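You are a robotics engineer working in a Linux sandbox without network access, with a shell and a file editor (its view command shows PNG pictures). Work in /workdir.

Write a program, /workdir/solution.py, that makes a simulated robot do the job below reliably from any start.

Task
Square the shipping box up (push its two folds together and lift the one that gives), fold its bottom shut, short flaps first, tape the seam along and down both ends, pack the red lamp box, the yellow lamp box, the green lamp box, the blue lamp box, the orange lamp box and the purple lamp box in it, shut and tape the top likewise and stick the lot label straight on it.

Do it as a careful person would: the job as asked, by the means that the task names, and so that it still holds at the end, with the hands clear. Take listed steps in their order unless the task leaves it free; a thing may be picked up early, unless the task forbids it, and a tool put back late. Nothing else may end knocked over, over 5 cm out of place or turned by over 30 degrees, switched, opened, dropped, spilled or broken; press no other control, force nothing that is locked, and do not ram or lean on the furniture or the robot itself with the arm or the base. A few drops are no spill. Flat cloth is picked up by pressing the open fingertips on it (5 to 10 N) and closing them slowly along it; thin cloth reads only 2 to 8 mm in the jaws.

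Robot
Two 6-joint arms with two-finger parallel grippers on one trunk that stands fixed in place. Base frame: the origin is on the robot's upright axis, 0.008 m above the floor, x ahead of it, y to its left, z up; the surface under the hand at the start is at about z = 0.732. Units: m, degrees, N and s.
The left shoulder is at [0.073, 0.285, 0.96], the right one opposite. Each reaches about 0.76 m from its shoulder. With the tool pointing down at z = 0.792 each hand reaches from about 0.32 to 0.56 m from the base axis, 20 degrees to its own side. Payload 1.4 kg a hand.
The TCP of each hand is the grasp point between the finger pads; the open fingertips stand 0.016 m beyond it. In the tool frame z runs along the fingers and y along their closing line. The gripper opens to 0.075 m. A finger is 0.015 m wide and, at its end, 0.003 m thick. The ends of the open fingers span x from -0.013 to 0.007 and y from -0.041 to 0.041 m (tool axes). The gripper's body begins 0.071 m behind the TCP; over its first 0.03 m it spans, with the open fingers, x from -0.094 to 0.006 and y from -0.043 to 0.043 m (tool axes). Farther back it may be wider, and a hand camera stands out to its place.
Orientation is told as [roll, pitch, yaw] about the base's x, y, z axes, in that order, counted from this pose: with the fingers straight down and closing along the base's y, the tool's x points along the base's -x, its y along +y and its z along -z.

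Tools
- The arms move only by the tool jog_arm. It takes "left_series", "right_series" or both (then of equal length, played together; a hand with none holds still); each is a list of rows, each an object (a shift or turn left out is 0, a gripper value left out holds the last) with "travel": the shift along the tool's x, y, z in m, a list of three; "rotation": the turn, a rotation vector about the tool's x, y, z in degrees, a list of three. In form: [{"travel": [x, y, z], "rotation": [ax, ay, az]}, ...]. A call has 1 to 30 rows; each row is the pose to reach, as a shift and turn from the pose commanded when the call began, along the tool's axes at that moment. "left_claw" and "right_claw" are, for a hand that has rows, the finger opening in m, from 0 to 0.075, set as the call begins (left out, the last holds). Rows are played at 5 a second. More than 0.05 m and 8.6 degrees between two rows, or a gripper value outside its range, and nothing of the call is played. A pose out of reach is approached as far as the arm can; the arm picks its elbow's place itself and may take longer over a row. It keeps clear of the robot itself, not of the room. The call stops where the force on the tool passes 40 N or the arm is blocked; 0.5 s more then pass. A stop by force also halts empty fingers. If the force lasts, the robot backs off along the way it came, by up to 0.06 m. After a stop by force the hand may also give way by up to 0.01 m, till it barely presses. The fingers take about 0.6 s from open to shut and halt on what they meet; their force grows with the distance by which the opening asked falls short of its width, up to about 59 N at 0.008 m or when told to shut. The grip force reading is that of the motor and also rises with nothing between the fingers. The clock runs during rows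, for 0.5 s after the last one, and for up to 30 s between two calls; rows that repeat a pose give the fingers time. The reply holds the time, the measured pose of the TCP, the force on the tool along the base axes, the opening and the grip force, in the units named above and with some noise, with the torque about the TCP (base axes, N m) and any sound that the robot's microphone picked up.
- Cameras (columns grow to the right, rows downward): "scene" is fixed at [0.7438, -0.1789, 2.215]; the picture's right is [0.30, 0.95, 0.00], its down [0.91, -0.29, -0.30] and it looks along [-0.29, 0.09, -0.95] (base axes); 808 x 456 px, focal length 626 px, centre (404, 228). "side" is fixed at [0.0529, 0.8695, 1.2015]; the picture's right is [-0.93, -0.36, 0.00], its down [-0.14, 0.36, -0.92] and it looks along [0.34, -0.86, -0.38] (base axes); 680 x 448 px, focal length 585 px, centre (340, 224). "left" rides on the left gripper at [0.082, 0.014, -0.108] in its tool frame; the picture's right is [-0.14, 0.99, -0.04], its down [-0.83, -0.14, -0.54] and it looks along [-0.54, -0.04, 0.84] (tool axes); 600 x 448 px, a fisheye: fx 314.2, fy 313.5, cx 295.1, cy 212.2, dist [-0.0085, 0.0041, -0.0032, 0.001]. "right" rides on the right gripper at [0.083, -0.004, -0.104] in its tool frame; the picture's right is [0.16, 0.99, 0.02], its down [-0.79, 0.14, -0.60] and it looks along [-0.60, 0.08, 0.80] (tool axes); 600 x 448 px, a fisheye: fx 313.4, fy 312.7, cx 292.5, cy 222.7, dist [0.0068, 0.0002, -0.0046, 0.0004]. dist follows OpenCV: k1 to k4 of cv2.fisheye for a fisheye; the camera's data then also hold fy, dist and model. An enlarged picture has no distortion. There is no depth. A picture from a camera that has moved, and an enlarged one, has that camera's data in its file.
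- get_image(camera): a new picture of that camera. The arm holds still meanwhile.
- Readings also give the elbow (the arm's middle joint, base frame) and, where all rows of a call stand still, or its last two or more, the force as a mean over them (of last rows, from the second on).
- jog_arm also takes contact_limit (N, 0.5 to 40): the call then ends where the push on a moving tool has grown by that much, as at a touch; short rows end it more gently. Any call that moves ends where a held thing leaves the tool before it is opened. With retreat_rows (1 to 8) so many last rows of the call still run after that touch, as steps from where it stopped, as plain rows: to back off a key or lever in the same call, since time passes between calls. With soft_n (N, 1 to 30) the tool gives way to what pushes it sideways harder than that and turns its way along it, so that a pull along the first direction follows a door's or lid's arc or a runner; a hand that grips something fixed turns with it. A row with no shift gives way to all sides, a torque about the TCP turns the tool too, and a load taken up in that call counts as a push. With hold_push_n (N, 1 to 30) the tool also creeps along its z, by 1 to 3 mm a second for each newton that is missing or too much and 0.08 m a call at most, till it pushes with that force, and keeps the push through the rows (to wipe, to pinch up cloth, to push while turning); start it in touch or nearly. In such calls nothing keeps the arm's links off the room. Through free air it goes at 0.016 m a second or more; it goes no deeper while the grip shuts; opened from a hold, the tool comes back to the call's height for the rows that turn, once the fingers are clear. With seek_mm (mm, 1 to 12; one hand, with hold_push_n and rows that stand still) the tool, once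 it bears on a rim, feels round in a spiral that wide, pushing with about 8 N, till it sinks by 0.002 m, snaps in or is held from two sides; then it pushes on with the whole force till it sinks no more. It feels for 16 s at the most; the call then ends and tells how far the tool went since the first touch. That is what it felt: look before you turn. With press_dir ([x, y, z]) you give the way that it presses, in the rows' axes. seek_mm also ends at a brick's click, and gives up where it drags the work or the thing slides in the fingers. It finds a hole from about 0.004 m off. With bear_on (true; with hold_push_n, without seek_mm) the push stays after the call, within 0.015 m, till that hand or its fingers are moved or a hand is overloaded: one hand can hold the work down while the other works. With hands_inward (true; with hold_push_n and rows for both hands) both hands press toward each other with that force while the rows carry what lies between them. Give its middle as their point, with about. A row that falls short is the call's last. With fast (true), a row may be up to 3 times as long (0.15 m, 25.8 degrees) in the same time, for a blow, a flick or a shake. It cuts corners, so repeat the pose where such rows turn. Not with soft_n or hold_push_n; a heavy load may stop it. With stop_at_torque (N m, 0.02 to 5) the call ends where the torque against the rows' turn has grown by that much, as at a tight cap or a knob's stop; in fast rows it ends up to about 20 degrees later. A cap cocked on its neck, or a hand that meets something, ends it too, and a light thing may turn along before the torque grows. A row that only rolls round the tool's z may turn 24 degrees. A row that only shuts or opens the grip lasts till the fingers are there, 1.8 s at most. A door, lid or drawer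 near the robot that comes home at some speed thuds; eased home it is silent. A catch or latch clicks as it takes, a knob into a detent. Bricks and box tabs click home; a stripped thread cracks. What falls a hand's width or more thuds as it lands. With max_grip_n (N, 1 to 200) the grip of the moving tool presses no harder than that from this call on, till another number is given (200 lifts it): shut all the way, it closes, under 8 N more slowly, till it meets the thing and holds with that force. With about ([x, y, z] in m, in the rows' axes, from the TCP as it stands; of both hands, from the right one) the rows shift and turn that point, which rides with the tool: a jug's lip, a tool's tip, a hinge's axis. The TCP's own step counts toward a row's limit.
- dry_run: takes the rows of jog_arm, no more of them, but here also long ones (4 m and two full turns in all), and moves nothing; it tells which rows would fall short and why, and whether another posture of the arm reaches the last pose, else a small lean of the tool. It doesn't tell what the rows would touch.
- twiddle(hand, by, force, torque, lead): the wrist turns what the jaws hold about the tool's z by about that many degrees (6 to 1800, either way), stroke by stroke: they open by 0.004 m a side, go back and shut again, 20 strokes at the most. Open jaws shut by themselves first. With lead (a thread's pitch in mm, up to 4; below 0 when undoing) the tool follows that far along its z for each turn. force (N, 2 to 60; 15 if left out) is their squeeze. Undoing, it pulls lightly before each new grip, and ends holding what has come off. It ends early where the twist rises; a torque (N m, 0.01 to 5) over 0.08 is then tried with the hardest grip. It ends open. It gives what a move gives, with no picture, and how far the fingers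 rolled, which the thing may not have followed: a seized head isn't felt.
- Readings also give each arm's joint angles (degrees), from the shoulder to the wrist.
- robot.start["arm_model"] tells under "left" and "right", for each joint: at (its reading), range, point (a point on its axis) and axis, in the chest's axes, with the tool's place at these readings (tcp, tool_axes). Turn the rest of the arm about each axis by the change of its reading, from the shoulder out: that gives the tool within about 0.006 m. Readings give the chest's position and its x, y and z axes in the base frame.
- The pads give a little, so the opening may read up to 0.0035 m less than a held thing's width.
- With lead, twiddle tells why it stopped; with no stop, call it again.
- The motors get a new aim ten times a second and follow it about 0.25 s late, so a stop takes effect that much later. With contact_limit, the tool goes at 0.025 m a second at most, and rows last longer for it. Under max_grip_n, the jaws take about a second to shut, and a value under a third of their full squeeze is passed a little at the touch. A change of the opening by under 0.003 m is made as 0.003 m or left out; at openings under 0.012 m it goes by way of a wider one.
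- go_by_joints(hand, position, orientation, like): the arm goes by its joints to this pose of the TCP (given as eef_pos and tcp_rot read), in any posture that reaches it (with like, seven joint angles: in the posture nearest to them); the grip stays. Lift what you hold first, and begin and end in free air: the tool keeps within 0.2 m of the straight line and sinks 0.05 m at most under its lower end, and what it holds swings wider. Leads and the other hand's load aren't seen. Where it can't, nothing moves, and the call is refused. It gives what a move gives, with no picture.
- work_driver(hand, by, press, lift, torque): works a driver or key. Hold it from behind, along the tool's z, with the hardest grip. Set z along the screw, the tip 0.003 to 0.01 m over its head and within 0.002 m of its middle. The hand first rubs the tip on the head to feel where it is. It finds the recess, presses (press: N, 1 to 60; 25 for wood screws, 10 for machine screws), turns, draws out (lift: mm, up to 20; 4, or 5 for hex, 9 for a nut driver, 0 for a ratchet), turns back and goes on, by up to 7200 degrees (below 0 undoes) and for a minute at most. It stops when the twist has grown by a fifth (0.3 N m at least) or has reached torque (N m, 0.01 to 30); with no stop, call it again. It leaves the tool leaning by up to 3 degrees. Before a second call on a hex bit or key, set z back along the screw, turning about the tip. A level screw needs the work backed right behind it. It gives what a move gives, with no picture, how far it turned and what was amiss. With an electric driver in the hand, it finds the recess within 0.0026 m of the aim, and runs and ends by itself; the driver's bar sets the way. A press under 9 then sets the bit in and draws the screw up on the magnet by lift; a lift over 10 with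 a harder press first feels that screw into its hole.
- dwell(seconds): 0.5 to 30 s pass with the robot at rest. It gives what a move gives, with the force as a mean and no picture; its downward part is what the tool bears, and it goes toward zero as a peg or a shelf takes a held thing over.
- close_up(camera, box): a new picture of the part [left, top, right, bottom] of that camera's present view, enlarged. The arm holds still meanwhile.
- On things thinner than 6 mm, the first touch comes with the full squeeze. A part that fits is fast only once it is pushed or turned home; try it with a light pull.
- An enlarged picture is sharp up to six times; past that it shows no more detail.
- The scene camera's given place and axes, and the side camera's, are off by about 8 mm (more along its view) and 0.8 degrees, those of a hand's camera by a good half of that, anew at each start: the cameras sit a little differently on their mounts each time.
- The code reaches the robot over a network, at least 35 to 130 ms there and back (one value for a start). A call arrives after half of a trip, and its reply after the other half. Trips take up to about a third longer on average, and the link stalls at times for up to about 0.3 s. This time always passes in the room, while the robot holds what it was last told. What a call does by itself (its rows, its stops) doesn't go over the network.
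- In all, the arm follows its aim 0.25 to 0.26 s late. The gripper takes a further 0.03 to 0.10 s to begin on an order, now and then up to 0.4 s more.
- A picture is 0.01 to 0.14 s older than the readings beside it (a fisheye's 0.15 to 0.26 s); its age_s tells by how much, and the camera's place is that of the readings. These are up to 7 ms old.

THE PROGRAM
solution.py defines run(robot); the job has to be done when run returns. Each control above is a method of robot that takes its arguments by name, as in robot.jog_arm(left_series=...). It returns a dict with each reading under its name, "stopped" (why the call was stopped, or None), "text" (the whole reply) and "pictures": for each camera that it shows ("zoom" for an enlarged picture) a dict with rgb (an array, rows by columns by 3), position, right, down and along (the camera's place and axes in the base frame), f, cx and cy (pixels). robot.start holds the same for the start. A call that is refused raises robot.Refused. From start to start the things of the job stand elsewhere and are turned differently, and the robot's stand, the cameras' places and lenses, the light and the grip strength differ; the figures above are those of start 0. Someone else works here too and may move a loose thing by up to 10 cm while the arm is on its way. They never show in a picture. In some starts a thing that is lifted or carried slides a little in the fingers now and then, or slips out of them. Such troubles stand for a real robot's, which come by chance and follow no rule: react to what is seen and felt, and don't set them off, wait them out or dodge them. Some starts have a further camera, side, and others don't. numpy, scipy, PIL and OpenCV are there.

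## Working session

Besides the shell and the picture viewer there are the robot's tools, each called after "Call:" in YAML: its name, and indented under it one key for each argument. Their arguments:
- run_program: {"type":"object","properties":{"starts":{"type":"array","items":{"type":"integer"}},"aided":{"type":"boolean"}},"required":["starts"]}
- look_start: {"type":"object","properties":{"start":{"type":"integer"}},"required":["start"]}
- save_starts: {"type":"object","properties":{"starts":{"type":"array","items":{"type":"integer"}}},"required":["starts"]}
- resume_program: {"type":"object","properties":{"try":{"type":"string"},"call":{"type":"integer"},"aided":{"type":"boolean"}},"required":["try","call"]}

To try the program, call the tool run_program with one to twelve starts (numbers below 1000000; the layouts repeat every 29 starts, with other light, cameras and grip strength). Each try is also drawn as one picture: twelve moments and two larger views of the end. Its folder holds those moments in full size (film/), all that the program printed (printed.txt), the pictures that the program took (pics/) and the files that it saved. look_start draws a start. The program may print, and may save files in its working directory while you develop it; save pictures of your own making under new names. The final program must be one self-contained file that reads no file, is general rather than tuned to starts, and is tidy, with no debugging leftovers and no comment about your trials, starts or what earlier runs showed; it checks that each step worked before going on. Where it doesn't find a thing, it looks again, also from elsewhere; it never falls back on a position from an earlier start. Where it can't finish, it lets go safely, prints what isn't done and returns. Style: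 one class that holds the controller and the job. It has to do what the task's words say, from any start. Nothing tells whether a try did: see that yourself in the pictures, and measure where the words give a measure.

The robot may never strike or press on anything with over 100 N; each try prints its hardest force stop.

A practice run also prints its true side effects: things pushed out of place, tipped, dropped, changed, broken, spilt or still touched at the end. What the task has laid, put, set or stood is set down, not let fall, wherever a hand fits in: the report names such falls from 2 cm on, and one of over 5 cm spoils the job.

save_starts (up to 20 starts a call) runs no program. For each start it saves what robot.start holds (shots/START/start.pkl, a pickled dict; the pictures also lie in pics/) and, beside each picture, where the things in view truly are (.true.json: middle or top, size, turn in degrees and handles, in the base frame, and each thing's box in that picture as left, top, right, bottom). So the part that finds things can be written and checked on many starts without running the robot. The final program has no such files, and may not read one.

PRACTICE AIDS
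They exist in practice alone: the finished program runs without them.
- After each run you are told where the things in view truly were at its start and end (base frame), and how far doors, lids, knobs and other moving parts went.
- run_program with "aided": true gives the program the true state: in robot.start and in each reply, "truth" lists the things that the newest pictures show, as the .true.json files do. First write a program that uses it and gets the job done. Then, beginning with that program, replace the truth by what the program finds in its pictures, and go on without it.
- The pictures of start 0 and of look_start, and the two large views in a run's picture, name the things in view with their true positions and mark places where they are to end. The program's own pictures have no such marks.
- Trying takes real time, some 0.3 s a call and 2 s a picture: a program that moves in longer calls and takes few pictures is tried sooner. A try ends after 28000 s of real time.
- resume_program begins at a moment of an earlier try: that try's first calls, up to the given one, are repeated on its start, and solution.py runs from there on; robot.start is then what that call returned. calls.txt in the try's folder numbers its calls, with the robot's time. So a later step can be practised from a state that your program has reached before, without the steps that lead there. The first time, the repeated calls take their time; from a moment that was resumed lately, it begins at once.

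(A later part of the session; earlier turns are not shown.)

```bash
cd /workdir; sed -n 901,1340p solution.py
```

```text
        return Block(vec(*place[:2], self.table) + R @ (0, 0.039, FEEDER[2] / 2), R, FEEDER / 2)

    def standing_box(self, place, flaps=None):
        """The squared carton, which stands on its open flaps or on its shut bottom."""
        centre = vec(*place[:2], self.table + self.rim - HEIGHT / 2)
        return self.carton(centre, spin(place[2] * Z), place[3], self.flaps if flaps is None else flaps, [90 * (self.rim == ON_BOTTOM)] * 4)

    # ------------------------------------------------------------------ calibration

    def viewpoints(self, hand, points, count, farthest=0.42, facing=Z):
        """Postures, as unlike each other as can be, from which a hand's camera sees points that face this way."""
        arm = self.arms[hand]
        q = self.random.uniform(np.maximum(arm.low + 5, (-75, -45, 0, -70, 30, -110)),
                                np.minimum(arm.high - 5, (75, 80, 160, 90, 150, 110)), (60000, 6))
        eyes, axes = self.camera_pose(hand, q)
        sight = points.mean(0) - eyes
        seen = (points - eyes[:, None]) @ axes
        across, down = np.moveaxis(np.degrees(np.arctan2(seen[..., :2], seen[..., 2:])), -1, 0)
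        good = ((np.abs(across) < 50) & (down > -40) & (down < 36)).all(1) & (unit(sight) @ facing < -0.6)
        q, distance = q[good], np.linalg.norm(sight[good], axis=1)
        good = (self.clearance(hand, q) > 0.035) & (self.outreach(hand, q) > 0.09)
        q, distance = q[good], distance[good]
        if len(q) < count:
            return q
        q = q[distance <= max(farthest, np.percentile(distance, 40))]
        chosen = [q[np.abs(q - self.joints(hand)).max(1).argmin()]]
        while len(chosen) < count:
            apart = np.linalg.norm((q[:, None] - chosen) * (1, 0.7, 0.7, 1, 1, 0.5), axis=2)
            chosen.append(q[apart.min(1).argmax()])
        return sorted(chosen, key=lambda posture: posture[5])

    def card_likeness(self, view, points):
        """Where a view shows card, whose colour in this camera is read off at the points."""
        pixels = self.project(view, points)
        rgb = self.sample(self.smooth(view), pixels)[self.sample(self.unhidden(view), pixels) > 0.5]
        rgb = rgb[(np.linalg.norm(self.tint(rgb) - self.tint(self.card[view.camera]), axis=1) < 0.07) & (rgb[:, 0] > 60)]
        if len(rgb) > 20:
            self.card[view.camera] = np.median(rgb, 0)
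        return self.likeness(view, self.card[view.camera], 0.028, 0.4)

    def adjust(self, views, place):
        """Finds the joints' zero errors, the cameras' errors and the table's height from views of the flat carton."""
        def shape(numbers):
            self.table, self.camera_errors["scene"] = numbers[3], numbers[4:10]
            for hand, part in zip(HANDS, numbers[10:].reshape(2, 15)):
                arm, upright = self.arms[hand], vec(0, 25, 90, 65, 90, 0)
                arm.offsets, self.camera_errors[hand] = part[:6], part[9:]
                arm.shift = part[6:9] - np.diff(self.chain(hand, upright + [0 * arm.offsets, arm.offsets])[2], axis=0)[0]
            return self.flat_faces(numbers[:3])

        middle = self.patch(vec(*place[:2], self.table) + WIDTH / 2 * mix(place[2], X, Y), 0.08, 0.1)
        likenesses = [self.card_likeness(view, middle) for view in views]
        spreads = np.r_[0.05, 0.05, 5, 0.02, 0.008, 0.008, 0.015, [0.6] * 3,
                        [0.4, 0.12, 0.12, 3, 3, 3, 0.002, 0.002, 0.002, 0.004, 0.004, 0.008, 0.4, 0.4, 0.4] * 2]
        numbers, met = self.fit(views, likenesses, shape, np.r_[place, self.table, np.zeros(36)], spreads, (40, 24, 12, 6, 4))
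        return numbers[:3], met

    def calibrate(self):
        """Brings both arms and their cameras into line with the scene camera."""
        guess, reach = vec(0.47, 0.06, -90), 0.25
        for _ in range(3):
            place = self.locate("carton", "left", guess, reach)
            u = mix(place[2], X, Y)
            sheet = Block(vec(*place[:2], self.table) + WIDTH / 2 * u, frame(Z, np.cross(Z, u)), vec(0.16, 0.11, 0))
            around = corners(sheet._replace(half=1.45 * sheet.half))
            views = [self.look("scene", around)]
            for hand in HANDS:
                for q in self.viewpoints(hand, corners(sheet), 8):
                    self.travel(hand, self.pose_at(hand, q))
                    views.append(self.look(hand))
                self.stand_back(hand)
            place, met = self.adjust(views, place)
            guess, reach = self.locate("carton", "left", place, 0.12), 0.12
            if met > 0.6 and np.linalg.norm((guess - place) * (1, 1, 0.003)) < 0.005:
                return
        raise RuntimeError("the cameras don't agree on where the carton lies")

    def feel_table(self, hand):
        """Sets the fingertips on a bare spot of the table, and so finds their true height."""
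        spots = self.patch(vec(0.42, 0.2 * SIDE[hand], self.table), 0.14, 0.34, 0.02).reshape(-1, 3)
        spots = spots[self.on_map(self.inland, spots) > 0.025]
        touch = max((aim(spot, spin((heading(spot - self.arms[hand].base) + roll) * Z) @ DOWN)
                     for spot in spots for roll in (-80, 0, 80)),
                    key=lambda goal: self.ease(hand, [goal], (), 0) - abs(goal.p[1]))
        self.travel(hand, shifted(touch, 0.04 * Z), 0)
        self.move({hand: [shifted(touch, -0.015 * Z)]}, 0.008)
        error = self.pose(hand).p[2] - self.table
        self.move({hand: [shifted(touch, 0.06 * Z)]})
        if abs(error) > 0.011:
            raise RuntimeError("the table isn't felt where it is seen")
        self.arms[hand].shift = self.arms[hand].shift - error * Z
        self.stand_back(hand)

    # ------------------------------------------------------------------ finding the things

    def learn_card_colour(self, view):
        """The flat carton is the main thing of weak colour in the middle of the table."""
        pixels = self.project(view, self.patch(vec(0.46, 0.02, self.table), 0.08, 0.16))
        rgb = self.sample(self.smooth(view), pixels)[self.sample(self.unhidden(view), pixels) > 0.5]
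        self.card = dict.fromkeys(self.lenses, np.median(rgb[rgb.min(1) > 0.55 * rgb.max(1)], 0))

    def spot_carton(self, view, guess, reach):
        """The place of the lying carton. A guess with a fourth number is of one that may gape by any angle."""
        def shape(place):
            return [corners(block) for block in self.lying_carton(*place)]
        flat, fits = len(guess) == 3, [(None, 0.5)]
        likeness = self.likeness(view, self.card[view.camera], 0.028, 0.4) if flat else self.shaded_card(view)
        for start in [guess] if flat else [vec(*guess[:3], corner) for corner in (90, 55, 20)]:
            place, score = self.search(view, likeness, shape, start, reach, guess[2] + np.arange(-51, 52, 3))
            if score > 0.4:
                fits.append(self.fit([view], [likeness], self.flat_faces if flat else shape, place, (0.02, 0.02, 5, 20)[:len(guess)]))
        return max(fits, key=lambda fit: fit[1])[0]

    def spot_box(self, view, guess, reach):
        """The place of the standing box, whose flaps may lean a little more or less than thought."""
        def shape(numbers):
            return [corners(block) for block in self.standing_box(numbers[:4], numbers[4:])]
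        likeness, guess, spreads = self.shaded_card(view), np.r_[guess, self.flaps], (0.01, 0.01, 4, 2, 2, 2, 2, 2)
        place, met = self.fit([view], [likeness], shape, guess, spreads)
        if met < 0.7:
            start, _ = self.search(view, likeness, shape, guess, reach, guess[2] + np.arange(-48, 49, 4))
            place, met = max((place, met), self.fit([view], [likeness], shape, start, spreads), key=lambda fit: fit[1])
        return place[:4] if met > 0.5 else None

    def spot_gun(self, view, guess, reach):
        def shape(place):
            return self.gun_faces(*self.lying_gun(place))
        likeness = self.only_hue(view, "blue")
        place, score = self.search(view, likeness, shape, guess, reach, np.arange(-180, 180, 6))
        place, met = self.fit([view], [likeness], shape, place, (0.01, 0.01, 10), (8, 4))
        return place if score > 0.5 and met > 0.5 else None

    def spot_label(self, view, guess, reach):
        def shape(place):
            return [corners(self.label_block(place))]
        centre = self.label_block(guess).centre
        likeness = self.paper(view, centre)
        place, score = self.search(view, self.small_patches(view, likeness, centre), shape, guess, reach, np.arange(-180, 0, 6))
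        place, met = self.fit([view], [likeness], shape, place, (0.01, 0.01, 10, 0.001), (8, 4))
        return place if score > 0.5 and met > 0.62 else None

    def fit_lamp(self, name, view, guess, reach, tipped):
        """The place of a lamp box by its upper face, which glare may make pale, and how well it fits."""
        def top(place):
            return [corners(self.lamp_block(place))[slice(4) if place[5] else slice(1, 8, 2)]]
        size = min(150, np.ptp(self.project(view, top(vec(*guess[:5], 0))[0]), axis=0).mean())
        light, kernel = self.smooth(view).max(-1), np.ones((2 * int(size / (5 if tipped else 12)) + 1,) * 2)
        for palest in (0.33, 0.2):
            likeness = self.hue_likeness(view, name, palest)
            patches = self.small_patches(view, cv2.morphologyEx(likeness, cv2.MORPH_CLOSE, kernel), top(guess)[0][0])
            place, score = self.search(view, patches, top, vec(*guess[:5], tipped), reach, np.arange(tipped, 90 + 2 * tipped, 10),
                                       LAMP_SIDE if tipped else LAMP_HEIGHT)
            middle = self.project(view, self.patch(top(place)[0].mean(0), 0.015, 0.015, 0.002))
            lit = np.clip(20 * (light / (1 + np.percentile(self.sample(light, middle), 35)) - 0.8), -1, likeness)
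            place, met = self.fit([view], [cv2.morphologyEx(np.float32(lit), cv2.MORPH_CLOSE, kernel)], top, place,
                                  (0.01, 0.01, 20, 0.001, 0.0003, 0), (int(size / 8) + 3, 4))
            if score > 0.55 and met > 0.55:
                return place, score + met - 0.1 * bool(tipped)
        return None, 0

    def spot_lamp(self, name, view, guess, reach):
        """The place of a lamp box. One that fell may lie on its side."""
        fits = [self.fit_lamp(name, view, guess, reach, tipped) for tipped in ((0, 90) if name in self.fallen else [0])]
        return max(fits, key=lambda fit: fit[1])[0]

    def looks(self, hand, area, near):
        """Views of an area: as things stand, with the arm out of the way, and from its hand."""
        if near:
            yield self.look(hand)
        yield self.look("scene", area)
        self.stand_back(hand, area)
        yield self.look("scene", area)
        for middle in area[[12, 6, 8, 18, 16]]:
            for q in self.viewpoints(hand, middle + (area - area.mean(0)) / 4, 2, 0.35):
                self.travel(hand, self.pose_at(hand, q))
                yield self.look(hand)

    def locate(self, name, hand, guess=None, reach=0.13, near=False):
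        """Finds a thing that lies within reach of where it was last seen, or of a guess."""
        spot, size = {"carton": (self.spot_carton, 0.2), "box": (self.spot_box, 0.12), "gun": (self.spot_gun, 0.08),
                      "label": (self.spot_label, 0.04)}.get(name, (partial(self.spot_lamp, name), 0.02))
        guess = self.places[name] if guess is None else guess
        area = self.patch(vec(*guess[:2], self.table + 0.05), reach + size, reach + size, (reach + size) / 2)
        for view in self.looks(hand, area.reshape(-1, 3), near):
            place = spot(view, guess, reach)
            if place is not None:
                return self.note(name, place)
        raise RuntimeError(f"the {title(name)} isn't to be seen")

    def follow_box(self):
        """Keeps track of the box while a hand holds it."""
        place = self.places["box"]
        area = self.patch(vec(*place[:2], self.table + 0.1), 0.2, 0.2, 0.2).reshape(-1, 3)
        seen = self.spot_box(self.look("scene", area), place, 0.07)
        if seen is None:
            seen = self.spot_box(self.look("scene"), place, 0.16)
        self.expect(seen is not None, "the box isn't to be seen")
        self.note("box", seen)

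    def approach(self, name, aims_at, claw=0, near=False):
        """Brings hands to the aims for a thing's place, and looks again till the thing is still in that place."""
        for attempt in range(5):
            before = self.places[name]
            goals = aims_at(before)
            for hand, goal in goals.items():
                self.travel(hand, goal, claw)
            place = self.locate(name, hand, near=near)
            new = aims_at(place)
            if all(alike(goals[hand], new[hand]) for hand in goals) or attempt and np.linalg.norm((place - before)[:2]) < 0.015:
                for hand in goals:
                    if not alike(self.pose(hand), new[hand]):
                        self.travel(hand, new[hand], claw)
                return place
        raise RuntimeError(f"the {title(name)} doesn't stay in its place")

    def things_moved(self):
        """Looks over the lamp boxes that stand on the table, and tells whether one has been moved."""
        view, moved = self.look("scene", self.patch(vec(0.48, -0.3, self.table), 0.25, 0.35, 0.05).reshape(-1, 3)), False
        for name in HUES.keys() & self.obstacles.keys():
            place = self.spot_lamp(name, view, self.places[name], 0.12)
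            if place is not None and np.linalg.norm((place - self.places[name])[:2]) > 0.012:
                moved = True
                self.note(name, place)
        return moved

    def note(self, name, place):
        """Keeps a thing's place in mind, also as an obstacle."""
        self.places[name] = place
        if name == "carton":
            self.obstacles[name] = self.lying_carton(*place)
        elif name == "box":
            self.obstacles[name] = self.standing_box(place)
        elif name == "gun":
            self.obstacles[name] = self.gun_blocks(*self.lying_gun(place))
        elif name == "label":
            self.obstacles[name] = [self.label_block(place)]
            if place[3] < ON_BOTTOM - 0.02:
                self.obstacles["feeder"] = [self.feeder_block(place)]
        else:
            self.obstacles[name] = [self.lamp_block(place)]
        return place

    def map_table(self, views):
        """Maps the table's top and what stands on it besides the things of the job."""
        def distances(mask):
            return MAP_CELL * cv2.distanceTransform(np.uint8(~mask), cv2.DIST_L2, 5)

        def wide_parts(mask, *size):
            return cv2.morphologyEx(np.uint8(mask), cv2.MORPH_OPEN, np.ones(size)) > 0

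        grid = self.patch(vec(*(MAP_CORNER + (0.6, 1)), self.table), 0.6, 1, MAP_CELL)
        bare, covered = np.zeros((2,) + grid.shape[:2], bool)
        for view in views:
            pixels = self.project(view, grid)
            hue, saturation, value, table = self.hues(view)
            things = self.outline(view, [corners(block._replace(half=block.half + 0.015))
                                         for name in (*self.places, "feeder") for block in self.obstacles[name]])[0]
            seen = self.unhidden(view)
            bare |= self.sample(seen * (np.abs(hue - table) < 12) * (saturation > 0.35) * (value > 0.06), pixels) > 0.5
            covered |= self.sample(seen * (1 - things), pixels) > 0.5
        rim = cv2.convexHull(np.int32(np.argwhere(wide_parts(bare & (grid[..., 0] > 0.2), 5, 5))[:, ::-1]))
        top = cv2.fillConvexPoly(np.zeros(bare.shape, np.uint8), rim, 1) > 0
        low = wide_parts(top & covered & ~bare, 3, 3)
        tall = wide_parts(low | (~top & (grid[..., 0] > 0.7)), 11, 45)
        self.inland, self.clutter = distances(~top), [(distances(low), FEEDER[2]), (distances(tall), 0.27)]
        R = spin(-wrap(cv2.minAreaRect(rim)[2], 90) * Z)
        wall = (grid[top] @ R[:, 1]).min() - 0.04
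        self.obstacles["room"] = [Block((wall - 0.5) * R[:, 1] + Z, R, vec(2, 0.5, 1))]
        self.obstacles["table"] = [Block(vec(0.8, 0, self.table - 0.5), np.eye(3), vec(0.6, 1, 0.5))]

    def survey(self):
        """Finds everything that the job needs."""
        for hand in HANDS:
            self.stand_back(hand)
        self.learn_card_colour(self.look("scene"))
        self.calibrate()
        self.home = self.locate("gun", "left", vec(0.46, 0.33, 0), 0.26)
        self.locate("label", "left", vec(0.46, 0.48, 0, FEEDER[2]), 0.24)
        for name in HUES:
            self.locate(name, "right", vec(0.5, -0.34, 0, LAMP_SIDE, LAMP_HEIGHT, 0), 0.3)
        for hand in HANDS:
            self.stand_back(hand)
        self.map_table([self.look("scene")])
        for hand in HANDS:
            self.feel_table(hand)

    # ------------------------------------------------------------------ taking things up and setting them down

    def choose(self, score, bounds, rounds=15, crowd=8):
        """The numbers within these bounds that score best."""
        return differential_evolution(lambda numbers: -score(numbers), bounds, strategy="randtobest1bin", maxiter=rounds, tol=1e-3,
                                      popsize=crowd, seed=self.random, polish=False).x

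    def lower_hand(self, name, hand, goal, claw, tilts):
        """Lowers the open fingers round a thing, tilted away from what stands close. It tells how far they stay above the aim."""
        def tilted(tilt, up=0):
            R = goal.R @ spin(tilt * X)
            return aim(goal.p + 0.025 * (R - goal.R)[:, 2] + up * Z, R)

        tilt = max(tilts, key=lambda tilt: self.ease(hand, [tilted(tilt, up) for up in (0, 0.025, 0.05)], [name], claw) - abs(tilt) / 100)
        self.move({hand: [tilted(tilt, up) for up in (0.07, 0)]})
        deeper = np.clip(self.above_aim(hand) - 0.003, 0, 0.012)
        if deeper > 0.004:
            self.move({hand: [tilted(tilt, -deeper)]})
        short = self.pose(hand).p[2] - goal.p[2]
        if tilt and short < BLOCKED:
            self.grip(hand, claw - 0.016)
            self.move({hand: [shifted(goal, self.arms[hand].goal.p - tilted(tilt).p)]})
        return short

    def take(self, name, hand, best_hold, width, play, force, tilts=(0,)):
        """Tries to take a thing up, after a last look from close by. It tells the hold: the hand's pose in the thing's frame."""
        claw = width + play
        place = self.approach(name, lambda place: {hand: self.grasp(name, place, best_hold(), 0.08)}, claw, True)
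        hold = best_hold()
        short = self.lower_hand(name, hand, self.grasp(name, place, hold), claw, tilts)
        if short < BLOCKED:
            self.obstacles.pop("bump", None)
            self.grip(hand, 0, force)
            if abs(self.opening(hand) - width) < 0.007:
                hold = shifted(hold, max(0, short - 0.004) * hold.R @ self.pose(hand).R[2])
                self.bear(name, hand, hold)
                if name == "gun":
                    self.learn_seat()
                self.move({hand: [self.grasp(name, place, hold, 0.04)]})
                return hold
            self.grip(hand, claw)
        else:
            balls = self.balls(hand, self.joints(hand))[15:]
            *centre, radius = balls[np.argmin(self.gap(balls[:, None], (name, "table", "robot", "bump")))]
            self.obstacles["bump"] = [Block(centre - radius * Z, np.eye(3), np.full(3, 0.006))]
        self.move({hand: [self.grasp(name, place, hold, 0.08)]})
        return None

    def grasp(self, name, place, hold, up=0):
        """The aim of a hand that has this hold on a thing at a place on the table, or above it."""
        p, R = {"gun": self.lying_gun, "label": self.label_block}.get(name, self.lamp_block)(place)[:2]
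        return aim(p + R @ hold.p + up * Z, R @ hold.R)

    def bear(self, name, hand, hold):
        """From now on the thing moves with the hand, and so do its centre of weight and its working point."""
        weight, points = (GUN_WEIGHT, vec(GUN_CENTRE, ROLLER)) if name == "gun" else (LAMP_WEIGHT, vec(ZERO, ZERO))
        p, R = self.grasp(name, self.places[name], hold)[:2]
        balls = wire(self.obstacles.pop(name))
        balls[:, :3] = (balls[:, :3] - p) @ R
        centre, point = (points - hold.p) @ hold.R
        self.arms[hand].load = SimpleNamespace(name=name, weight=weight, centre=centre, point=point, balls=balls,
                                               hold=hold, first_hold=hold)

    @staticmethod
    def slid(faces, slide):
        """Points of the held gun after a shift and a turn about the finger pads."""
        return [(face + TIP * Z) @ spin(slide[3:]).T - TIP * Z + slide[:3] for face in faces]

    def seat(self, view, spreads):
        """How far the left hand's camera sees the gun slid in the fingers."""
        load, (p, R, _, _) = self.arms["left"].load, self.pose_at("left", view.q)
        likeness = cv2.morphologyEx(self.only_hue(view, "blue"), cv2.MORPH_CLOSE, np.ones((9, 9)))
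        slide, met = self.fit([view], [likeness], lambda slide: [p + face @ R.T for face in self.slid(load.faces, slide)],
                              load.slide, spreads, (48, 24, 12, 5))
        return slide if met > 0.4 else load.slide

    def learn_seat(self):
        """Notes how the hand's camera sees the gun sit in the fingers that have just taken it."""
        load, view = self.arms["left"].load, self.look("left")
        load.faces, load.slide = self.gun_faces(-load.hold.p @ load.hold.R, load.hold.R.T), np.zeros(6)
        for _ in range(3):
            load.faces = self.slid(load.faces, self.seat(view, (0.01, 0.005, 0.01, 3, 5, 3)))

    def present_hold(self):
        """The hold on the gun, which may have slid in the fingers."""
        load = self.arms["left"].load
        load.slide = self.seat(self.look("left"), (0.003, 0.0005, 0.0003, 0.5, 5, 1.5)) * (1, 0, 1, 0, 1, 0)
        R = load.first_hold.R @ spin(-load.slide[3:])
        load.hold = aim(load.first_hold.p - R @ self.slid([ZERO], load.slide)[0], R)
        load.centre, load.point = (vec(GUN_CENTRE, ROLLER) - load.hold.p) @ R
        return load.hold

    def release(self, hand, claw):
        """Ceases to press on a thing that has been lowered onto something, and lets go of it."""
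        arm = self.arms[hand]
        arm.load, arm.goal = None, shifted(arm.goal, max(0, self.above_aim(hand) - 0.003) * Z)
        self.move({hand: [arm.goal]})
        self.grip(hand, claw)

    def set_down(self, hand, place, claw):
        """Lowers what a hand bears till it stands at a place on the table, and lets go."""
        load = self.arms[hand].load
        hold = load.first_hold
        self.travel(hand, self.grasp(load.name, place, hold, 0.045))
        if load.name == "gun":
            hold = max(self.present_hold(), hold, key=lambda hold: min(0.6, self.gun_ease(place, hold)))
        self.move({hand: [self.grasp(load.name, place, hold, up) for up in (0.012, 0.008, 0.004, -0.001)]}, 0.01)
        self.note(load.name, place)
        self.release(hand, claw)
        self.move({hand: [self.grasp(load.name, place, hold, 0.08)]})

    @staticmethod
    def gun_holds(for_taping):
        """Poses of the hand on the handle, in the gun's frame. For taping, its camera is on the roller's side."""
        leans, y = ((27, 22, 30, 17, 12), -Y) if for_taping else ((27, 20, 35, 12, 44), Y)
        axes = [spin(-lean * Y) @ frame(-Z, y) for lean in leans]
        return [aim(vec(-0.0265, 0, -0.004) + TIP * R[:, 2], R) for R in axes]

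    def gun_ease(self, place, hold):
        return self.ease("left", [self.grasp("gun", place, hold, up) for up in (0, 0.08)], ("gun", "arm"), 0.05)

    def take_gun(self, hold):
        return self.take("gun", "left", lambda: hold, 0.021, 0.029, 200, (0, 8, -8, 15, -15))

    def shifting(self, place):
        """The best hold for taking the gun to a place, and its ease."""
        return max(((hold, min(self.gun_ease(end, hold) for end in (self.places["gun"], place)))
                    for hold in self.gun_holds(False) + self.gun_holds(True)), key=lambda choice: choice[1])

    def shift_gun(self, place):
        self.insist(lambda: self.take_gun(self.shifting(place)[0]), "the hand gets no hold of the tape gun")
        self.set_down("left", place, 0.05)

    def parking_place(self, needed=None):
        """A place beside the work where the gun can be taken with the hold needed, or for taping if that can be had."""
        def place_of(numbers):
            radius, azimuth, turn = numbers
            return vec(*(self.arms["left"].base + radius * mix(azimuth, X, Y))[:2], azimuth + turn)

        def score(numbers):
            place = place_of(numbers)
            p, R = self.lying_gun(place)
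            balls = wire(self.gun_blocks(p, R) + self.gun_blocks(p + 0.03 * Z, R))
            footing = self.on_map(self.inland, p + vec(ZERO, HUB, ROLLER) @ R.T) - (0.005, 0.055, 0.012)
            free = min(1, footing.min() / 0.01, self.gap(balls, ("gun", "table")) / 0.01 - 1,
                       block_gap(balls, *self.obstacles["label"]) / 0.035 - 0.4,
                       *(block_gap(balls, wall) / 0.02 - 1.5 for wall in self.obstacles.get("box", ())))
            edge = balls[:, 1].min()
            aside = 4 * min(0.55, edge - lamps) + 15 * min(0, edge - 0.23) * (not needed)
            aside -= 0.3 * np.linalg.norm(place[:2] - self.places["gun"][:2])
            if free < -1.5:
                return 6 * free + aside - 5
            laying = max(self.gun_ease(place, hold) for hold in holds)
            taping = [self.gun_ease(place, hold) for hold in (self.gun_holds(True)[2], needed) if hold]
```

```bash
cd /workdir; sed -n 1341,1780p solution.py
```

```text
            return min(0.5 * free, 6 * free) + aside + 1.5 * (laying + sum(taping[1:])) + 0.4 * max(taping[0], -1)

        lamps = max(self.places[name][1] for name in HUES)
        holds = self.gun_holds(False) + self.gun_holds(True)[::3]
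        eases = [self.gun_ease(self.places["gun"], hold) for hold in holds]
        holds = [hold for hold, ease in zip(holds, eases) if ease > max(eases) - 0.2]
        turns = [(-108, -55), (55, 108)] + [(-40, 40)] * (not needed)
        return place_of(max((self.choose(score, [(0.3, 0.6), azimuths, turn], 12, 8)
                             for azimuths in ((-15, 20), (20, 55)) for turn in turns), key=score))

    def lay_gun_ready(self, hold):
        """Shifts the gun if it is hard to take with this hold where it lies, and easier elsewhere."""
        present = self.gun_ease(self.places["gun"], hold)
        if present < 0.8:
            place = self.parking_place(hold)
            if min(self.shifting(place)[1], self.gun_ease(place, hold)) > max(-1, present + 0.1):
                self.shift_gun(place)

    def put_gun_back(self):
        """Lays the gun where it was found. If the box stands in the way, that is slid aside."""
        spot = self.gun_blocks(*self.lying_gun(self.home))
        if min(block_gap(wire(spot), block) for block in self.obstacles["box"]) < 0.04:
            self.obstacles["spot"] = spot
            aside = self.packing_place()
            del self.obstacles["spot"]
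            self.slide_box(aside)
        self.shift_gun(self.home)
        self.stand_back("left")
        miss = self.locate("gun", "left") - self.home
        self.expect(np.linalg.norm(miss[:2]) < 0.03 and abs(wrap(miss[2])) < 15, "the tape gun doesn't lie in its place")

    # ------------------------------------------------------------------ squaring the carton up

    def fold_aims(self, place, points, tilts=(28, 15), squeeze=0, down=0, across=0):
        """Aims with the shut fingertips on the two folds, which lie at these points (along u, up)."""
        u, a = mix(place[2], X, Y), mix(place[2], Y, -X)
        tips = [vec(*place[:2], self.table) + along * u + across * a + up * Z for along, up in points]
        push = squeeze * unit(tips[1] - tips[0])
        return {hand: self.leaned(hand, aim(tip, spin(-SIDE[hand] * tilt * a) @ frame(-Z, -u), force), u, range(8, 45, 7))
                for hand, tip, tilt, force in zip(HANDS, tips, tilts, (push - down * Z, -push))}

    def opening_aims(self, place, rise, tip):
        """The right wall has risen off the table by rise degrees, and the front wall by tip.

        While the folds are sharp, the tips aim under them, so that any slipping takes them deeper.
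        """
        hinge = vec(LENGTH / 2 + 0.002, np.interp(rise, (42, 75), (-0.012, 0.002)))
        points = [hinge + 0.222 * mix(tip, -X, Y)[:2], hinge + 0.15 * mix(rise, X, Y)[:2]]
        tilts = np.interp(tip, (0, 15, 55), (28, 34, 45)), np.interp(rise, (28, 56, 90), (15, 30, 46))
        return self.fold_aims(place, points, tilts, np.interp(rise, (32, 56, 75), (8, 4.5, 3)))

    @staticmethod
    def lift_aim(crease, yaw, pitch, skew, depth=0.047):
        """A pinch on a long flap that points down toward its crease by pitch degrees."""
        u, inward = mix(yaw, X, Y), mix(pitch, mix(yaw, Y, -X), -Z)
        return aim(crease - (FLAP - depth) * inward, frame(mix(skew, inward, u), np.cross(u, inward)))

    def upper_crease(self, place):
        corner = place[3] if len(place) > 3 else 90
        return (vec(*place[:2], self.table + 1.5 * BOARD) + WIDTH * mix(corner, mix(place[2], X, Y), Z)
                - HEIGHT / 2 * mix(place[2], Y, -X))

    def lift_ease(self, place, pitch, skew):
        aims = [self.lift_aim(self.upper_crease(place), place[2], pitch, skew, depth) for depth in (0.047, -0.02)]
        return self.ease("left", aims, ("carton", "arm"), 0.05) - (pitch + abs(skew)) / 200

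    @staticmethod
    def sliding_way(start, end):
        """Places on the flat carton's way, which first leads off from the things at its right."""
        return [start[:3], *np.linspace(start[:3] - 0.015 * mix(start[2], X, Y), end, 4)]

    def squaring_ease(self, place):
        """How well the carton can be brought to a place and opened there."""
        gaps = [self.gap(wire(self.lying_carton(*step)[6:]), ("carton", "table"))
                for step in self.sliding_way(self.places["carton"], place)]
        free = min(1, gaps[-1] / 0.025, self.on_map(self.inland, place) / 0.02 - 3) + 100 * min(0, min(gaps) - min(gaps[0], 0.015))
        if free < 0:
            return free - 9
        steps = [self.fold_aims(place, FOLDS + vec((-0.011, 0), (0.011, 0)), down=5)]
        steps += [self.opening_aims(place, *angles) for angles in ((30, 0), (56, 34), (90, 53), (90, 0))]
        lift = max(self.lift_ease(place, pitch, skew) for pitch, skew in ((8, 14), (20, 20)))
        return free + self.ease_of_both(steps, ["carton"]) + lift - 2 * np.linalg.norm((place - SQUARING) * (1, 1, 0.003))

    def reach_folds(self, plan):
        """Sets the fingertips down beside the flat carton, after a last look.

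        plan gives their hold: their tilts and their place across. This returns that hold, or None where they can't get down.
        """
        outside = FOLDS + vec((-0.011, 0.003), (0.011, 0.003))
        for _ in range(4):
            before, hold = self.places["carton"], plan()
            for hand, goal in self.fold_aims(before, outside + (0, 0.1), **hold).items():
                self.travel(hand, goal, 0)
            place = self.locate("carton", "left")
            above, beside = (self.fold_aims(place, outside + (0, up), **hold) for up in (0.1, 0))
            if (all(np.linalg.norm(self.pose(hand).p - above[hand].p) < 0.015 for hand in HANDS) and not self.things_moved()
                    and self.ease_of_both([beside], ["carton"]) > 0):
                self.move_both([above, beside], 0.012)
                return hold
        return None

    def slide_carton(self, end):
        """Takes the flat carton between the fingertips and slides it to a place."""
        def hold_of(numbers):
            return {"tilts": numbers[:2], "across": numbers[2]}

        def score(numbers):
            steps = [self.fold_aims(place, FOLDS + vec((-0.011, 0), (0.011, 0)), **hold_of(numbers))
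                     for place in self.sliding_way(self.places["carton"], end)]
            footing = min(self.on_map(self.inland, aims["left"].p) for aims in steps)
            return (self.ease_of_both(steps, ["carton"]) + min(1, footing / 0.02)
                    - np.abs(numbers - (15, 3, -0.02)) @ (0.005, 0.005, 1))

        hold = self.reach_folds(lambda: hold_of(self.choose(score, [(-10, 22), (-25, 10), (-0.115, 0.04)], 8, 6)))
        if hold is None:
            return
        way = self.sliding_way(self.places["carton"], end)
        beside = [self.fold_aims(way[0], FOLDS + vec((-out, 0), (out, 0.003)), down=2, **hold) for out in (0.011, -0.001)]
        self.move_both(beside, 0.005)
        self.move_both([self.fold_aims(place, FOLDS + vec((0, 0), (0, 0.003)), squeeze=4, down=1.5, **hold) for place in way])
        self.move_both([self.fold_aims(end, FOLDS + vec((-0.011, up), (0.011, up)), **hold) for up in (0.004, 0.1)])
        self.note("carton", vec(*end, *self.places["carton"][3:]))

    def folds_held(self, place):
        """Whether the carton is still between the fingertips: if one slips off, the left one runs on."""
        return (self.pose("left").p[:2] - place[:2]) @ mix(place[2], X, Y)[:2] < FOLDS[0, 0] + 0.008

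    def touch_right_fold(self, place, height):
        """Sets the right fingertips against the fold's edge at a height that is measured up from the table."""
        def aims(out, up, squeeze=0):
            return self.fold_aims(place, FOLDS + vec((0, 0), (out, up)), squeeze=squeeze, down=3)

        self.move_both([aims(0.01, 0.003), aims(0.01, -0.009)], 0.005)
        tip = self.pose("right")
        wanted = min(tip.p[2] - self.table, 0.003) + height - np.abs(tip.R[2]) @ (0.0065, 0.006, 0)
        up = wanted + 0.001
        for _ in range(4):
            self.move_both([aims(0.008, up), aims(-0.001, up), aims(0, up, 5)], 0.004)
            miss = self.table + wanted - self.pose("right").p[2]
            if abs(miss) < 0.0013 or not self.folds_held(place):
                break
            up += 0.8 * miss
        return self.folds_held(place)

    def crack_open(self, place, gape):
        """Lifts the right fold a little and pushes the folds together. It tells whether the carton gave."""
        def apart():
            return np.linalg.norm(self.pose("left").p - self.pose("right").p)

        self.move_both([self.fold_aims(place, FOLDS + vec((-0.011, 0), (0.011, 0.003)), down=3)], 0.005)
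        for _ in range(3):
            if gape > 15:
                self.move_both([self.opening_aims(place, gape, 0)], 0.005)
            elif not self.touch_right_fold(place, next(self.fold_heights)):
                break
            if gape > 24:
                return True
            lying, flat = {hand: arm.goal for hand, arm in self.arms.items()}, apart()
            raised = [FOLDS[0], FOLDS[0] + flat * mix(12, X, Y)[:2]]
            self.move_both([{hand: goal._replace(force=1.6 * goal.force) for hand, goal in lying.items()}])
            for squeeze in range(8, 27, 3):
                self.move_both([self.fold_aims(place, raised, squeeze=squeeze, down=3 + squeeze / 8)] * 2, 0.008, 3)
                if apart() < flat - 0.002 - 0.0007 * squeeze:
                    return apart() > flat - 0.003 * squeeze
            self.move_both([self.fold_aims(place, raised, squeeze=5, down=3), lying], 0.008, 3)
        return False

    def squaring_place(self):
        """Where the carton can best be opened. Lamp boxes that leave no good place are first set aside."""
        for spare in (3, 2, 1, 0):
            best = self.choose(self.squaring_ease, [(0.39, 0.53), (-0.08, 0.28), (-115, -60)], 12, 14)
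            if self.squaring_ease(best) > 2.62 or not spare:
                return best
            self.set_aside(min(HUES, key=lambda name: np.linalg.norm(self.places[name][:2] - SQUARING[:2])))

    def gape(self):
        """The angle by which the lying carton stands open."""
        place = self.places["carton"]
        return place[3] if len(place) > 3 else 0

    def square_up(self):
        """Opens the carton so far past square that it springs back to square. It tells whether it did."""
        best = self.squaring_place()
        if self.gape() < 30 and self.squaring_ease(best) > self.squaring_ease(self.places["carton"][:3]) + 0.06:
            self.slide_carton(best)
        if self.reach_folds(dict) is None or self.squaring_ease(self.places["carton"][:3]) < 1:
            return False
        place, gape = self.places["carton"][:3], self.gape()
        gave = self.crack_open(place, gape)
        if gave:
            self.move_both([self.opening_aims(place, max(rise, gape), tip)
                            for rise, tip in ((30, 0), (32, 15), (42, 27), (56, 34), (75, 40), (90, 45), (90, 53))])
            self.call("dwell", seconds=8)
            self.move_both([self.opening_aims(place, 90, tip) for tip in (45, 30, 20, 10, 0)])
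            self.note("carton", vec(*place, 90))
        u = mix(place[2], X, Y)
        self.move_both([{hand: shifted(self.arms[hand].goal, by)
                         for hand, by in zip(HANDS, (0.03 * Z - 0.025 * u, 0.02 * Z + 0.04 * gave * u))}])
        for hand in HANDS:
            self.stand_back(hand)
        opened = self.locate("carton", "left", vec(*place, 90), 0.16)
        self.note("carton", opened[:3] if opened[3] < 9 else opened)
        return opened[3] > 82

    def stand_up(self):
        """Takes the lying carton by a bottom flap and stands it on its top flaps, well clear of the table's edge."""
        place, target = self.places["carton"], self.work_place()
        pitch, skew = self.choose(lambda angles: self.lift_ease(place, *angles), [(5, 25), (12, 22)])
        crease, yaw = self.upper_crease(place), place[2]
        pinch = self.lift_aim(crease, yaw, pitch, skew)
        self.travel("left", shifted(pinch, -0.075 * mix(yaw, Y, -X)), 0.05)
        self.move({"left": [pinch]})
        self.grip("left", 0)
        a = mix(target[2], Y, -X)
        footing = min(self.on_map(self.inland, self.on_box(aim(vec(along, -0.06, 0), DOWN), target).p) for along in (-0.114, 0.114))
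        landing = target + 0.035 * (footing < 0.012) * vec(*a, 0)
        edge = vec(*landing[:2], self.table + 0.009) - 0.06 * a
        arc = [self.lift_aim(edge + 0.241 * mix(angle + 39.5, -a, Z), target[2], 66, skew) for angle in (63, 72, 82, 92)]
        self.move({"left": [self.lift_aim(crease + 0.11 * Z, yaw, 50, skew), shifted(arc[0], 0.022 * Z)]}, 0.012)
        self.move({"left": arc[:1]}, 0.004)
        self.grip("left", 0.035)
        self.move({"left": arc[1:]}, 0.008)
        self.move({"left": [shifted(arc[-1], 0.072 * Z - 0.01 * a)]})
        del self.obstacles["carton"]
        self.note("box", landing)
        self.stand_back("left")
        self.locate("box", "left")
        self.keep_box_at(target, 0.018)

    # ------------------------------------------------------------------ shutting the flaps

    def on_box(self, goal, place=None):
        """An aim that is given from the middle of the box's rim, in the base frame."""
        place = self.places["box"] if place is None else place
        R = spin(place[2] * Z)
        return Aim(vec(*place[:2], self.table + self.rim) + R @ goal.p, *(R @ part for part in goal[1:]))

    def work(self, ways, step=0.01, turn=6, claws=None):
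        """Like move, for aims on the box."""
        self.move({hand: [self.on_box(goal) for goal in way] for hand, way in ways.items()}, step, turn, claws)

    def fold(self, ways, flaps, highest=0.008, step=0.01):
        """Like work, to fold the flaps to these angles. It tells whether the first hand got down and the box stayed."""
        hand, before = next(iter(ways)), self.places["box"]
        self.work(ways, step, 4)
        self.flaps = flaps
        self.follow_box()
        miss, moved = self.pose(hand).p - self.arms[hand].goal.p, (self.places["box"] - before)[:2]
        return -0.014 < miss[2] < highest and np.linalg.norm(moved) < highest + 0.014

    @staticmethod
    def slant(flap, slope, skew):
        """Tool axes with the side of the shut fingers sloping down over a flap, and skewed along its crease."""
        under = -mix(slope, Z, flap.outward)
        R = frame(mix(FINGER_TAPER, mix(skew, mix(slope, flap.outward, -Z), flap.along), under), under)
        return R if R[:, 0] @ flap.along < 0 else R @ spin(180 * Z)

    def on_edge(self, flap, angle, force, up=0):
        """A sloping finger that presses straight down on a flap's edge folds it without pushing the box away."""
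        edge = flap.crease + FLAP * mix(angle, Z, -flap.outward) + up * Z
        tip = edge + 0.027 * mix(flap.slope, flap.outward, -Z) + 0.003 * mix(flap.slope, Z, flap.outward)
        return aim(tip, self.slant(flap, flap.slope, flap.skew), -force * mix(10 * (angle < 48), Z, flap.outward), edge)

    def on_face(self, flap, angle, force, slope, skew, up=0):
        tip = flap.crease + 0.054 * mix(angle, Z, -flap.outward) + (BOARD + up) * Z
        return aim(tip, self.slant(flap, slope, skew), -force * mix(max(0, 80 - angle), Z, flap.outward))

    @staticmethod
    def bar(lean, force, along=0.02, up=0.002, swing=0):
        """The right fingertips on the back flap. As they lean over, the fingers lie across the front flap too."""
        R, point = spin(-swing * (Y + Z)) @ frame(mix(lean, -Z, Y), -X), vec(along, 0.022, up)
        return aim(point - 0.005 * R[:, 0], R, -force * Z, point)

    def short_stroke(self, flap, firm=1, bent=False):
        """The way of the finger that creases a short flap, which stands upright or is already bent."""
        lead = ((30, 0, 0.05), (30, 0, 0.005), (44, 3.5)) if bent else ((0, 0, 0.04), (0, 0, 0.005), (4, 8), (14, 11.5), (29, 9), (44, 7.2))
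        over = 108 if self.rim == ON_FLAPS else 100
        return ([self.on_edge(flap, *step) for step in (*lead, (62, 6.3 * firm))]
                + [self.on_face(flap, angle, force * firm, slope, 16) for angle, force, slope in ((78, 6.3, 43), (92, 5.7, 54), (over, 5.4, 58))])

    def flap_strokes(self):
        """The ways of the hands that shut the flaps."""
        def wing(angle, tilt, force=0, at=0, off=ZERO):
            R = spin(6 * Z) @ spin(27 * X) @ frame(mix(tilt, -Z, -X), Y)
            point = LEFT_FLAP.crease + 0.062 * mix(angle, Z, X) + vec(0, (28 - tilt) / 2500, 0.003) + off
            return aim(point + 0.008 * R[:, 0], R, -force * Z, vec(at, *point[1:]))

        long, clear = ((0, 0, 0.04), (0, 0, 0.005), (5, 10), (15, 15), (30, 13), (47, 11)), 0.009 * Y
        return SimpleNamespace(
            both=[wing(55, 30, off=clear + 0.05 * Z), wing(55, 25, off=clear + 0.005 * Z), wing(60, 25, 2, -0.05, clear),
                  wing(80, 25, 3.5, -0.05, clear), wing(90, 28, 4.5, -0.035, clear / 2), wing(92, 34, 5.5, -0.015), wing(92, 39, 6.3, -0.008)],
            off_both=[wing(88, 41, off=vec(*off)) for off in (ZERO, (0.012, -0.012, 0.03), (0.08, -0.035, 0.1))],
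            back=[self.on_edge(BACK_FLAP, *step) for step in long],
            back_on=[self.on_edge(BACK_FLAP, angle, 12) for angle in (50, 55, 62)],
            back_down=[self.on_edge(BACK_FLAP, 72, 13), self.on_face(BACK_FLAP, 85, 12, 30, 52), self.on_face(BACK_FLAP, 92, 12, 45, 48)],
            off_back=[self.on_face(BACK_FLAP, 90, 0, 48, 48), self.on_face(BACK_FLAP, 80, 0, 45, 50, 0.02), self.on_edge(BACK_FLAP, 20, 0, 0.05)],
            hold=[self.bar(38, 0, 0.04, 0.1), self.bar(29, 0, up=0.04), self.bar(25, 0, up=0.004), self.bar(25, 11)],
            front=[self.on_edge(FRONT_FLAP, *step) for step in (*long, (65, 10))]
            + [self.on_face(FRONT_FLAP, 80, 9, 42, 52), self.on_face(FRONT_FLAP, 92, 9, 55, 48)],
            bar=[self.bar(lean, 11) for lean in (35, 50, 65, 80)],
            off_front=[self.on_face(FRONT_FLAP, angle, 0, 55, 48, up) for angle, up in ((90, 0), (80, 0.02), (80, 0.1))])

    def keep_box_at(self, place, play=0.027):
        if np.linalg.norm((self.places["box"] - place)[:3] * (1, 1, 0.002)) > play:
            self.slide_box(place)

    def crease_short_flap(self, hand, flap, place):
        """Folds the short flap that lies across from a hand in so far that it springs only part way back."""
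        firm, bent = 1, False
        for _ in range(4):
            self.keep_box_at(place)
            way = self.short_stroke(flap, firm, bent)
            self.approach("box", lambda place: {hand: self.on_box(way[0], place)})
            if self.fold({hand: way}, (0, 56, 0, 56 * (hand == "right"))):
                steps = (75, 2, 58, 16), (55, 0, 58, 25), (45, 0, 58, 30, 0.01), (45, 0, 50, 35, 0.06)
                return self.work({hand: [self.on_face(flap, *step) for step in steps]}, 0.015)
            firm, bent = firm + 0.2 * (self.above_aim(hand) > 0.008), True
            self.move({hand: [shifted(self.pose(hand), up * Z) for up in (0, 0.11)]})
            self.follow_box()
        raise RuntimeError(f"the {OTHER[hand]} flap doesn't fold")

    def hold_short_flaps(self, strokes, place):
        """Lays the side of the right hand across both short flaps."""
        self.keep_box_at(place)
        self.approach("box", lambda place: {"right": self.on_box(strokes.both[0], place)})
        if self.fold({"right": strokes.both}, (0, 90, 0, 90)):
            return True
        self.work({"right": strokes.both[2::-1]})
        self.flaps = 0, 56, 0, 56
        return False

    def shut_flaps(self):
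        """Folds the short flaps in and the long ones over them. The right hand stays on to hold these down."""
        strokes, place = self.flap_strokes(), self.places["box"]
        self.crease_short_flap("left", RIGHT_FLAP, place)
        self.stand_back("left")
        self.crease_short_flap("right", LEFT_FLAP, place)
        self.insist(partial(self.hold_short_flaps, strokes, place), "the short flaps don't stay down")
        self.travel("left", self.on_box(strokes.back[0]), 0)
        self.expect(self.fold({"left": strokes.back}, (0, 90, 40, 90), 0.02), "the back flap doesn't fold")
        self.work({"left": strokes.back_on, "right": strokes.off_both}, 0.015)
        self.expect(self.fold({"left": strokes.back_down}, (0, 90, 90, 90), 0.02, 0.008), "the back flap doesn't go down")
        self.nudge_box()
        self.travel("right", self.on_box(strokes.hold[0]), 0.02)
        self.work({"right": strokes.hold}, 0.012)
        self.work({"left": strokes.off_back}, 0.015)
        self.follow_box()
        self.travel("left", self.on_box(strokes.front[0]))
        self.expect(self.fold({"left": strokes.front}, (90, 90, 90, 90), 0.014), "the front flap doesn't fold")
        self.work({"right": strokes.bar}, 0.015)
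        self.work({"left": strokes.off_front, "right": [self.bar(80, 17)] * 3}, 0.015)

    # ------------------------------------------------------------------ taping

    def tape_strokes(self, hold, skew=0):
        """The ways of the gun's roller: up the right wall, along the seam, down the left wall, and away to cut.

        It is to lie flat on the end walls, which may stand askew.
        """
        def roller(along, up, lean, force=ZERO, across=0):
            R, point = spin(skew * (up < 0) * Z) @ frame(-Y, mix(lean, X, Z)), vec(along, across, up)
            return aim(point + R @ (hold.p - ROLLER), R @ hold.R, self.firmness * force, point)

        def astride(out, up, force=ZERO):
            inward = mix(45, -Z, -X)
            return aim(vec(LENGTH / 2 + BOARD + out, 0, up) + 0.015 * inward, frame(mix(28, inward, Y), X - Z) @ spin(180 * Z), force)

        def lifted(lean, *off):
            return shifted(self.bar(lean, 0, 0.01, 0.016, 16), vec(*off))

        steeper, end = (6, -0.05) if self.rim == ON_BOTTOM else (0, -0.058)  # the top's tape ends where the bottom's does
        return SimpleNamespace(
            across=[roller(-0.2, 0.07, 35), roller(0.15, 0.07, 32), roller(0.15, 0, 22)],
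            start=[roller(0.145, -0.025, 14), roller(0.138, -0.044, 14), roller(0.126, -0.044, 14)],
            up=[roller(0.114, up, 14, -7.5 * X) for up in (-0.044, end - 0.003, -0.008)],
            onto=[roller(0.127, 0.004, 15), roller(0.118, 0.027, 16)],
            press=[roller(0.09, 0.025, 11), roller(0.087, 0.013, 10)]
            + [roller(along, 0.013, 10, -10 * Z) for along in (0.087, 0.087, 0.097, 0.097, 0.083)],
            onward=[roller(along, 0.013, 10, -10 * Z) for along in (0.072, 0.06)],
            along=[roller(along, 0.013, lean, -8 * Z) for along, lean in ((0.078, 18), (0.06, 22), (0.02, 28), (-0.09, 28))]
            + [roller(-0.09, 0.013, 42, -8 * Z)],
            over=[roller(-0.1, 0.013, 45, -7 * Z), roller(-0.106, 0.016, 48), roller(-0.138, 0.014, 50),
                  roller(-0.138, -0.01, 51), roller(-0.131, -0.025, 52)],
            down=[roller(-0.126, up, 52, 7.5 * X - pull * Z) for up, pull in ((-0.023, 0), (-0.014, 0), (-0.024, 1.5), (end, 1.5))],
            off=[roller(-0.126, end, 52), roller(-0.145, -0.053, 45), roller(-0.16, -0.055, 25)],
            cut=[roller(along, -0.06, 40, across=0.03) for along in (-0.18, -0.2, -0.22, -0.24)],
            hold=[self.bar(80, 19, swing=13)],
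            give_way=[self.bar(82, 0, swing=16), lifted(84, 0, 0, 0), lifted(84 - steeper, -0.01, -0.115, 0),
                      lifted(84 - 2 * steeper, 0.017, -0.124, -0.04)],
            hold_end=[astride(0.025, 0.03), astride(-0.001, 0.004), astride(-0.001, 0, -2 * X - 12 * Z)])

    def taping_ease(self, place, hold):
        """Like ease, for the left hand's reach to both ends and for the right arm's distance from it and from the trunk."""
        def commanded(hand, goal):
            arm, q = self.arms[hand], self.posture(hand, goal)[0]
            return self.balls(hand, q + self.give(hand, q, goal) - arm.offsets, 0.02, False) - (*arm.shift, 0)

        strokes = self.tape_strokes(hold)
        holding, aside, *aims = (self.on_box(goal, place) for goal in (
            strokes.hold[0], strokes.give_way[-1], strokes.start[1], *strokes.up[1:], strokes.press[2], strokes.down[-1]))
        room = min(self.room("left", goal) for goal in aims[1:])
        if room < -6:
            return room
        holder = commanded("right", holding)
        gaps = [ball_gap(commanded("left", goal), holder) for goal in aims[:4]]
        gaps.append(block_gap(commanded("right", aside)[8:], self.obstacles["robot"][0]) + 0.008)
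        return min(1, (room + 3) / 12, (min(gaps) - 0.018) / 0.018)

    def work_place(self):
        """Where the box can best be shut and taped."""
        def score(numbers):
            place = vec(*numbers, 90)
            lane = rod(*(self.on_box(aim(vec(along, 0, -0.06), DOWN), place).p for along in (-0.25, 0.16)), 0.03)
            free = min(1, self.gap(wire(self.standing_box(place)[::3]), apart) / 0.03, self.on_map(self.inland, place) / 0.02 - 4,
                       self.gap(lane, (*apart, "gun")) / 0.005)
            rooms = vec(*(self.room(hand, self.on_box(goal, place)) for hand, goal in hardest))
            taping = min(max(self.taping_ease(place + drift + spread, hold) for hold in self.gun_holds(True))
                         for spread in ((0.004, -0.005, 3, 0), (-0.004, 0.004, -3, 0)))
            return 2 * free + np.minimum(rooms / 10, 0.8).sum() + 2 * taping - np.abs(numbers - (0.435, 0.05, -72)) @ (2, 2, 0.005)

        strokes, apart = self.flap_strokes(), ("carton", "box", "table")
        drift = (-0.002, -0.01, 3, 0) if self.rim == ON_FLAPS else (0.001, -0.018, 9, 0)  # as the flaps are folded
        hardest = [("right", goal) for goal in (self.short_stroke(LEFT_FLAP)[-1], *strokes.both[2::4], strokes.hold[-1])]
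        hardest += [("left", goal) for goal in (*self.short_stroke(RIGHT_FLAP)[2::6], strokes.front[3])]
        return vec(*self.choose(score, [(0.41, 0.5), (-0.05, 0.14), (-88, -60)], 10, 6), 90)

    def nudge_box(self):
        """The right hand pushes the box back to the left, as far as the folding has shifted it out of the tape gun's reach."""
        def ease(by):
            shifts = (vec(*(by + spread) * mix(place[2], X, Y), 0) for spread in (-0.004, 0.004))
            return min(0.3, *(max(self.taping_ease(place - shift, hold) for hold in self.gun_holds(True)) for shift in shifts))

        for _ in range(3):
            place = self.places["box"]
            by = max((0, 0.012, 0.02, 0.03, 0.04), key=lambda by: ease(by) - 20 * by)
            if not by:
                return
            steps = (0, 0.03), (0, 0.008), (0, 0), (3, 0), (6, 0), (9, 0), (9, -by), (9, -by), (5, -by), (0, -by), (0, 0.03 - by)
            first, *way = (self.end_aims(place, 0, 0.09, *step)["right"] for step in steps)
            self.travel("right", first, 0)
```

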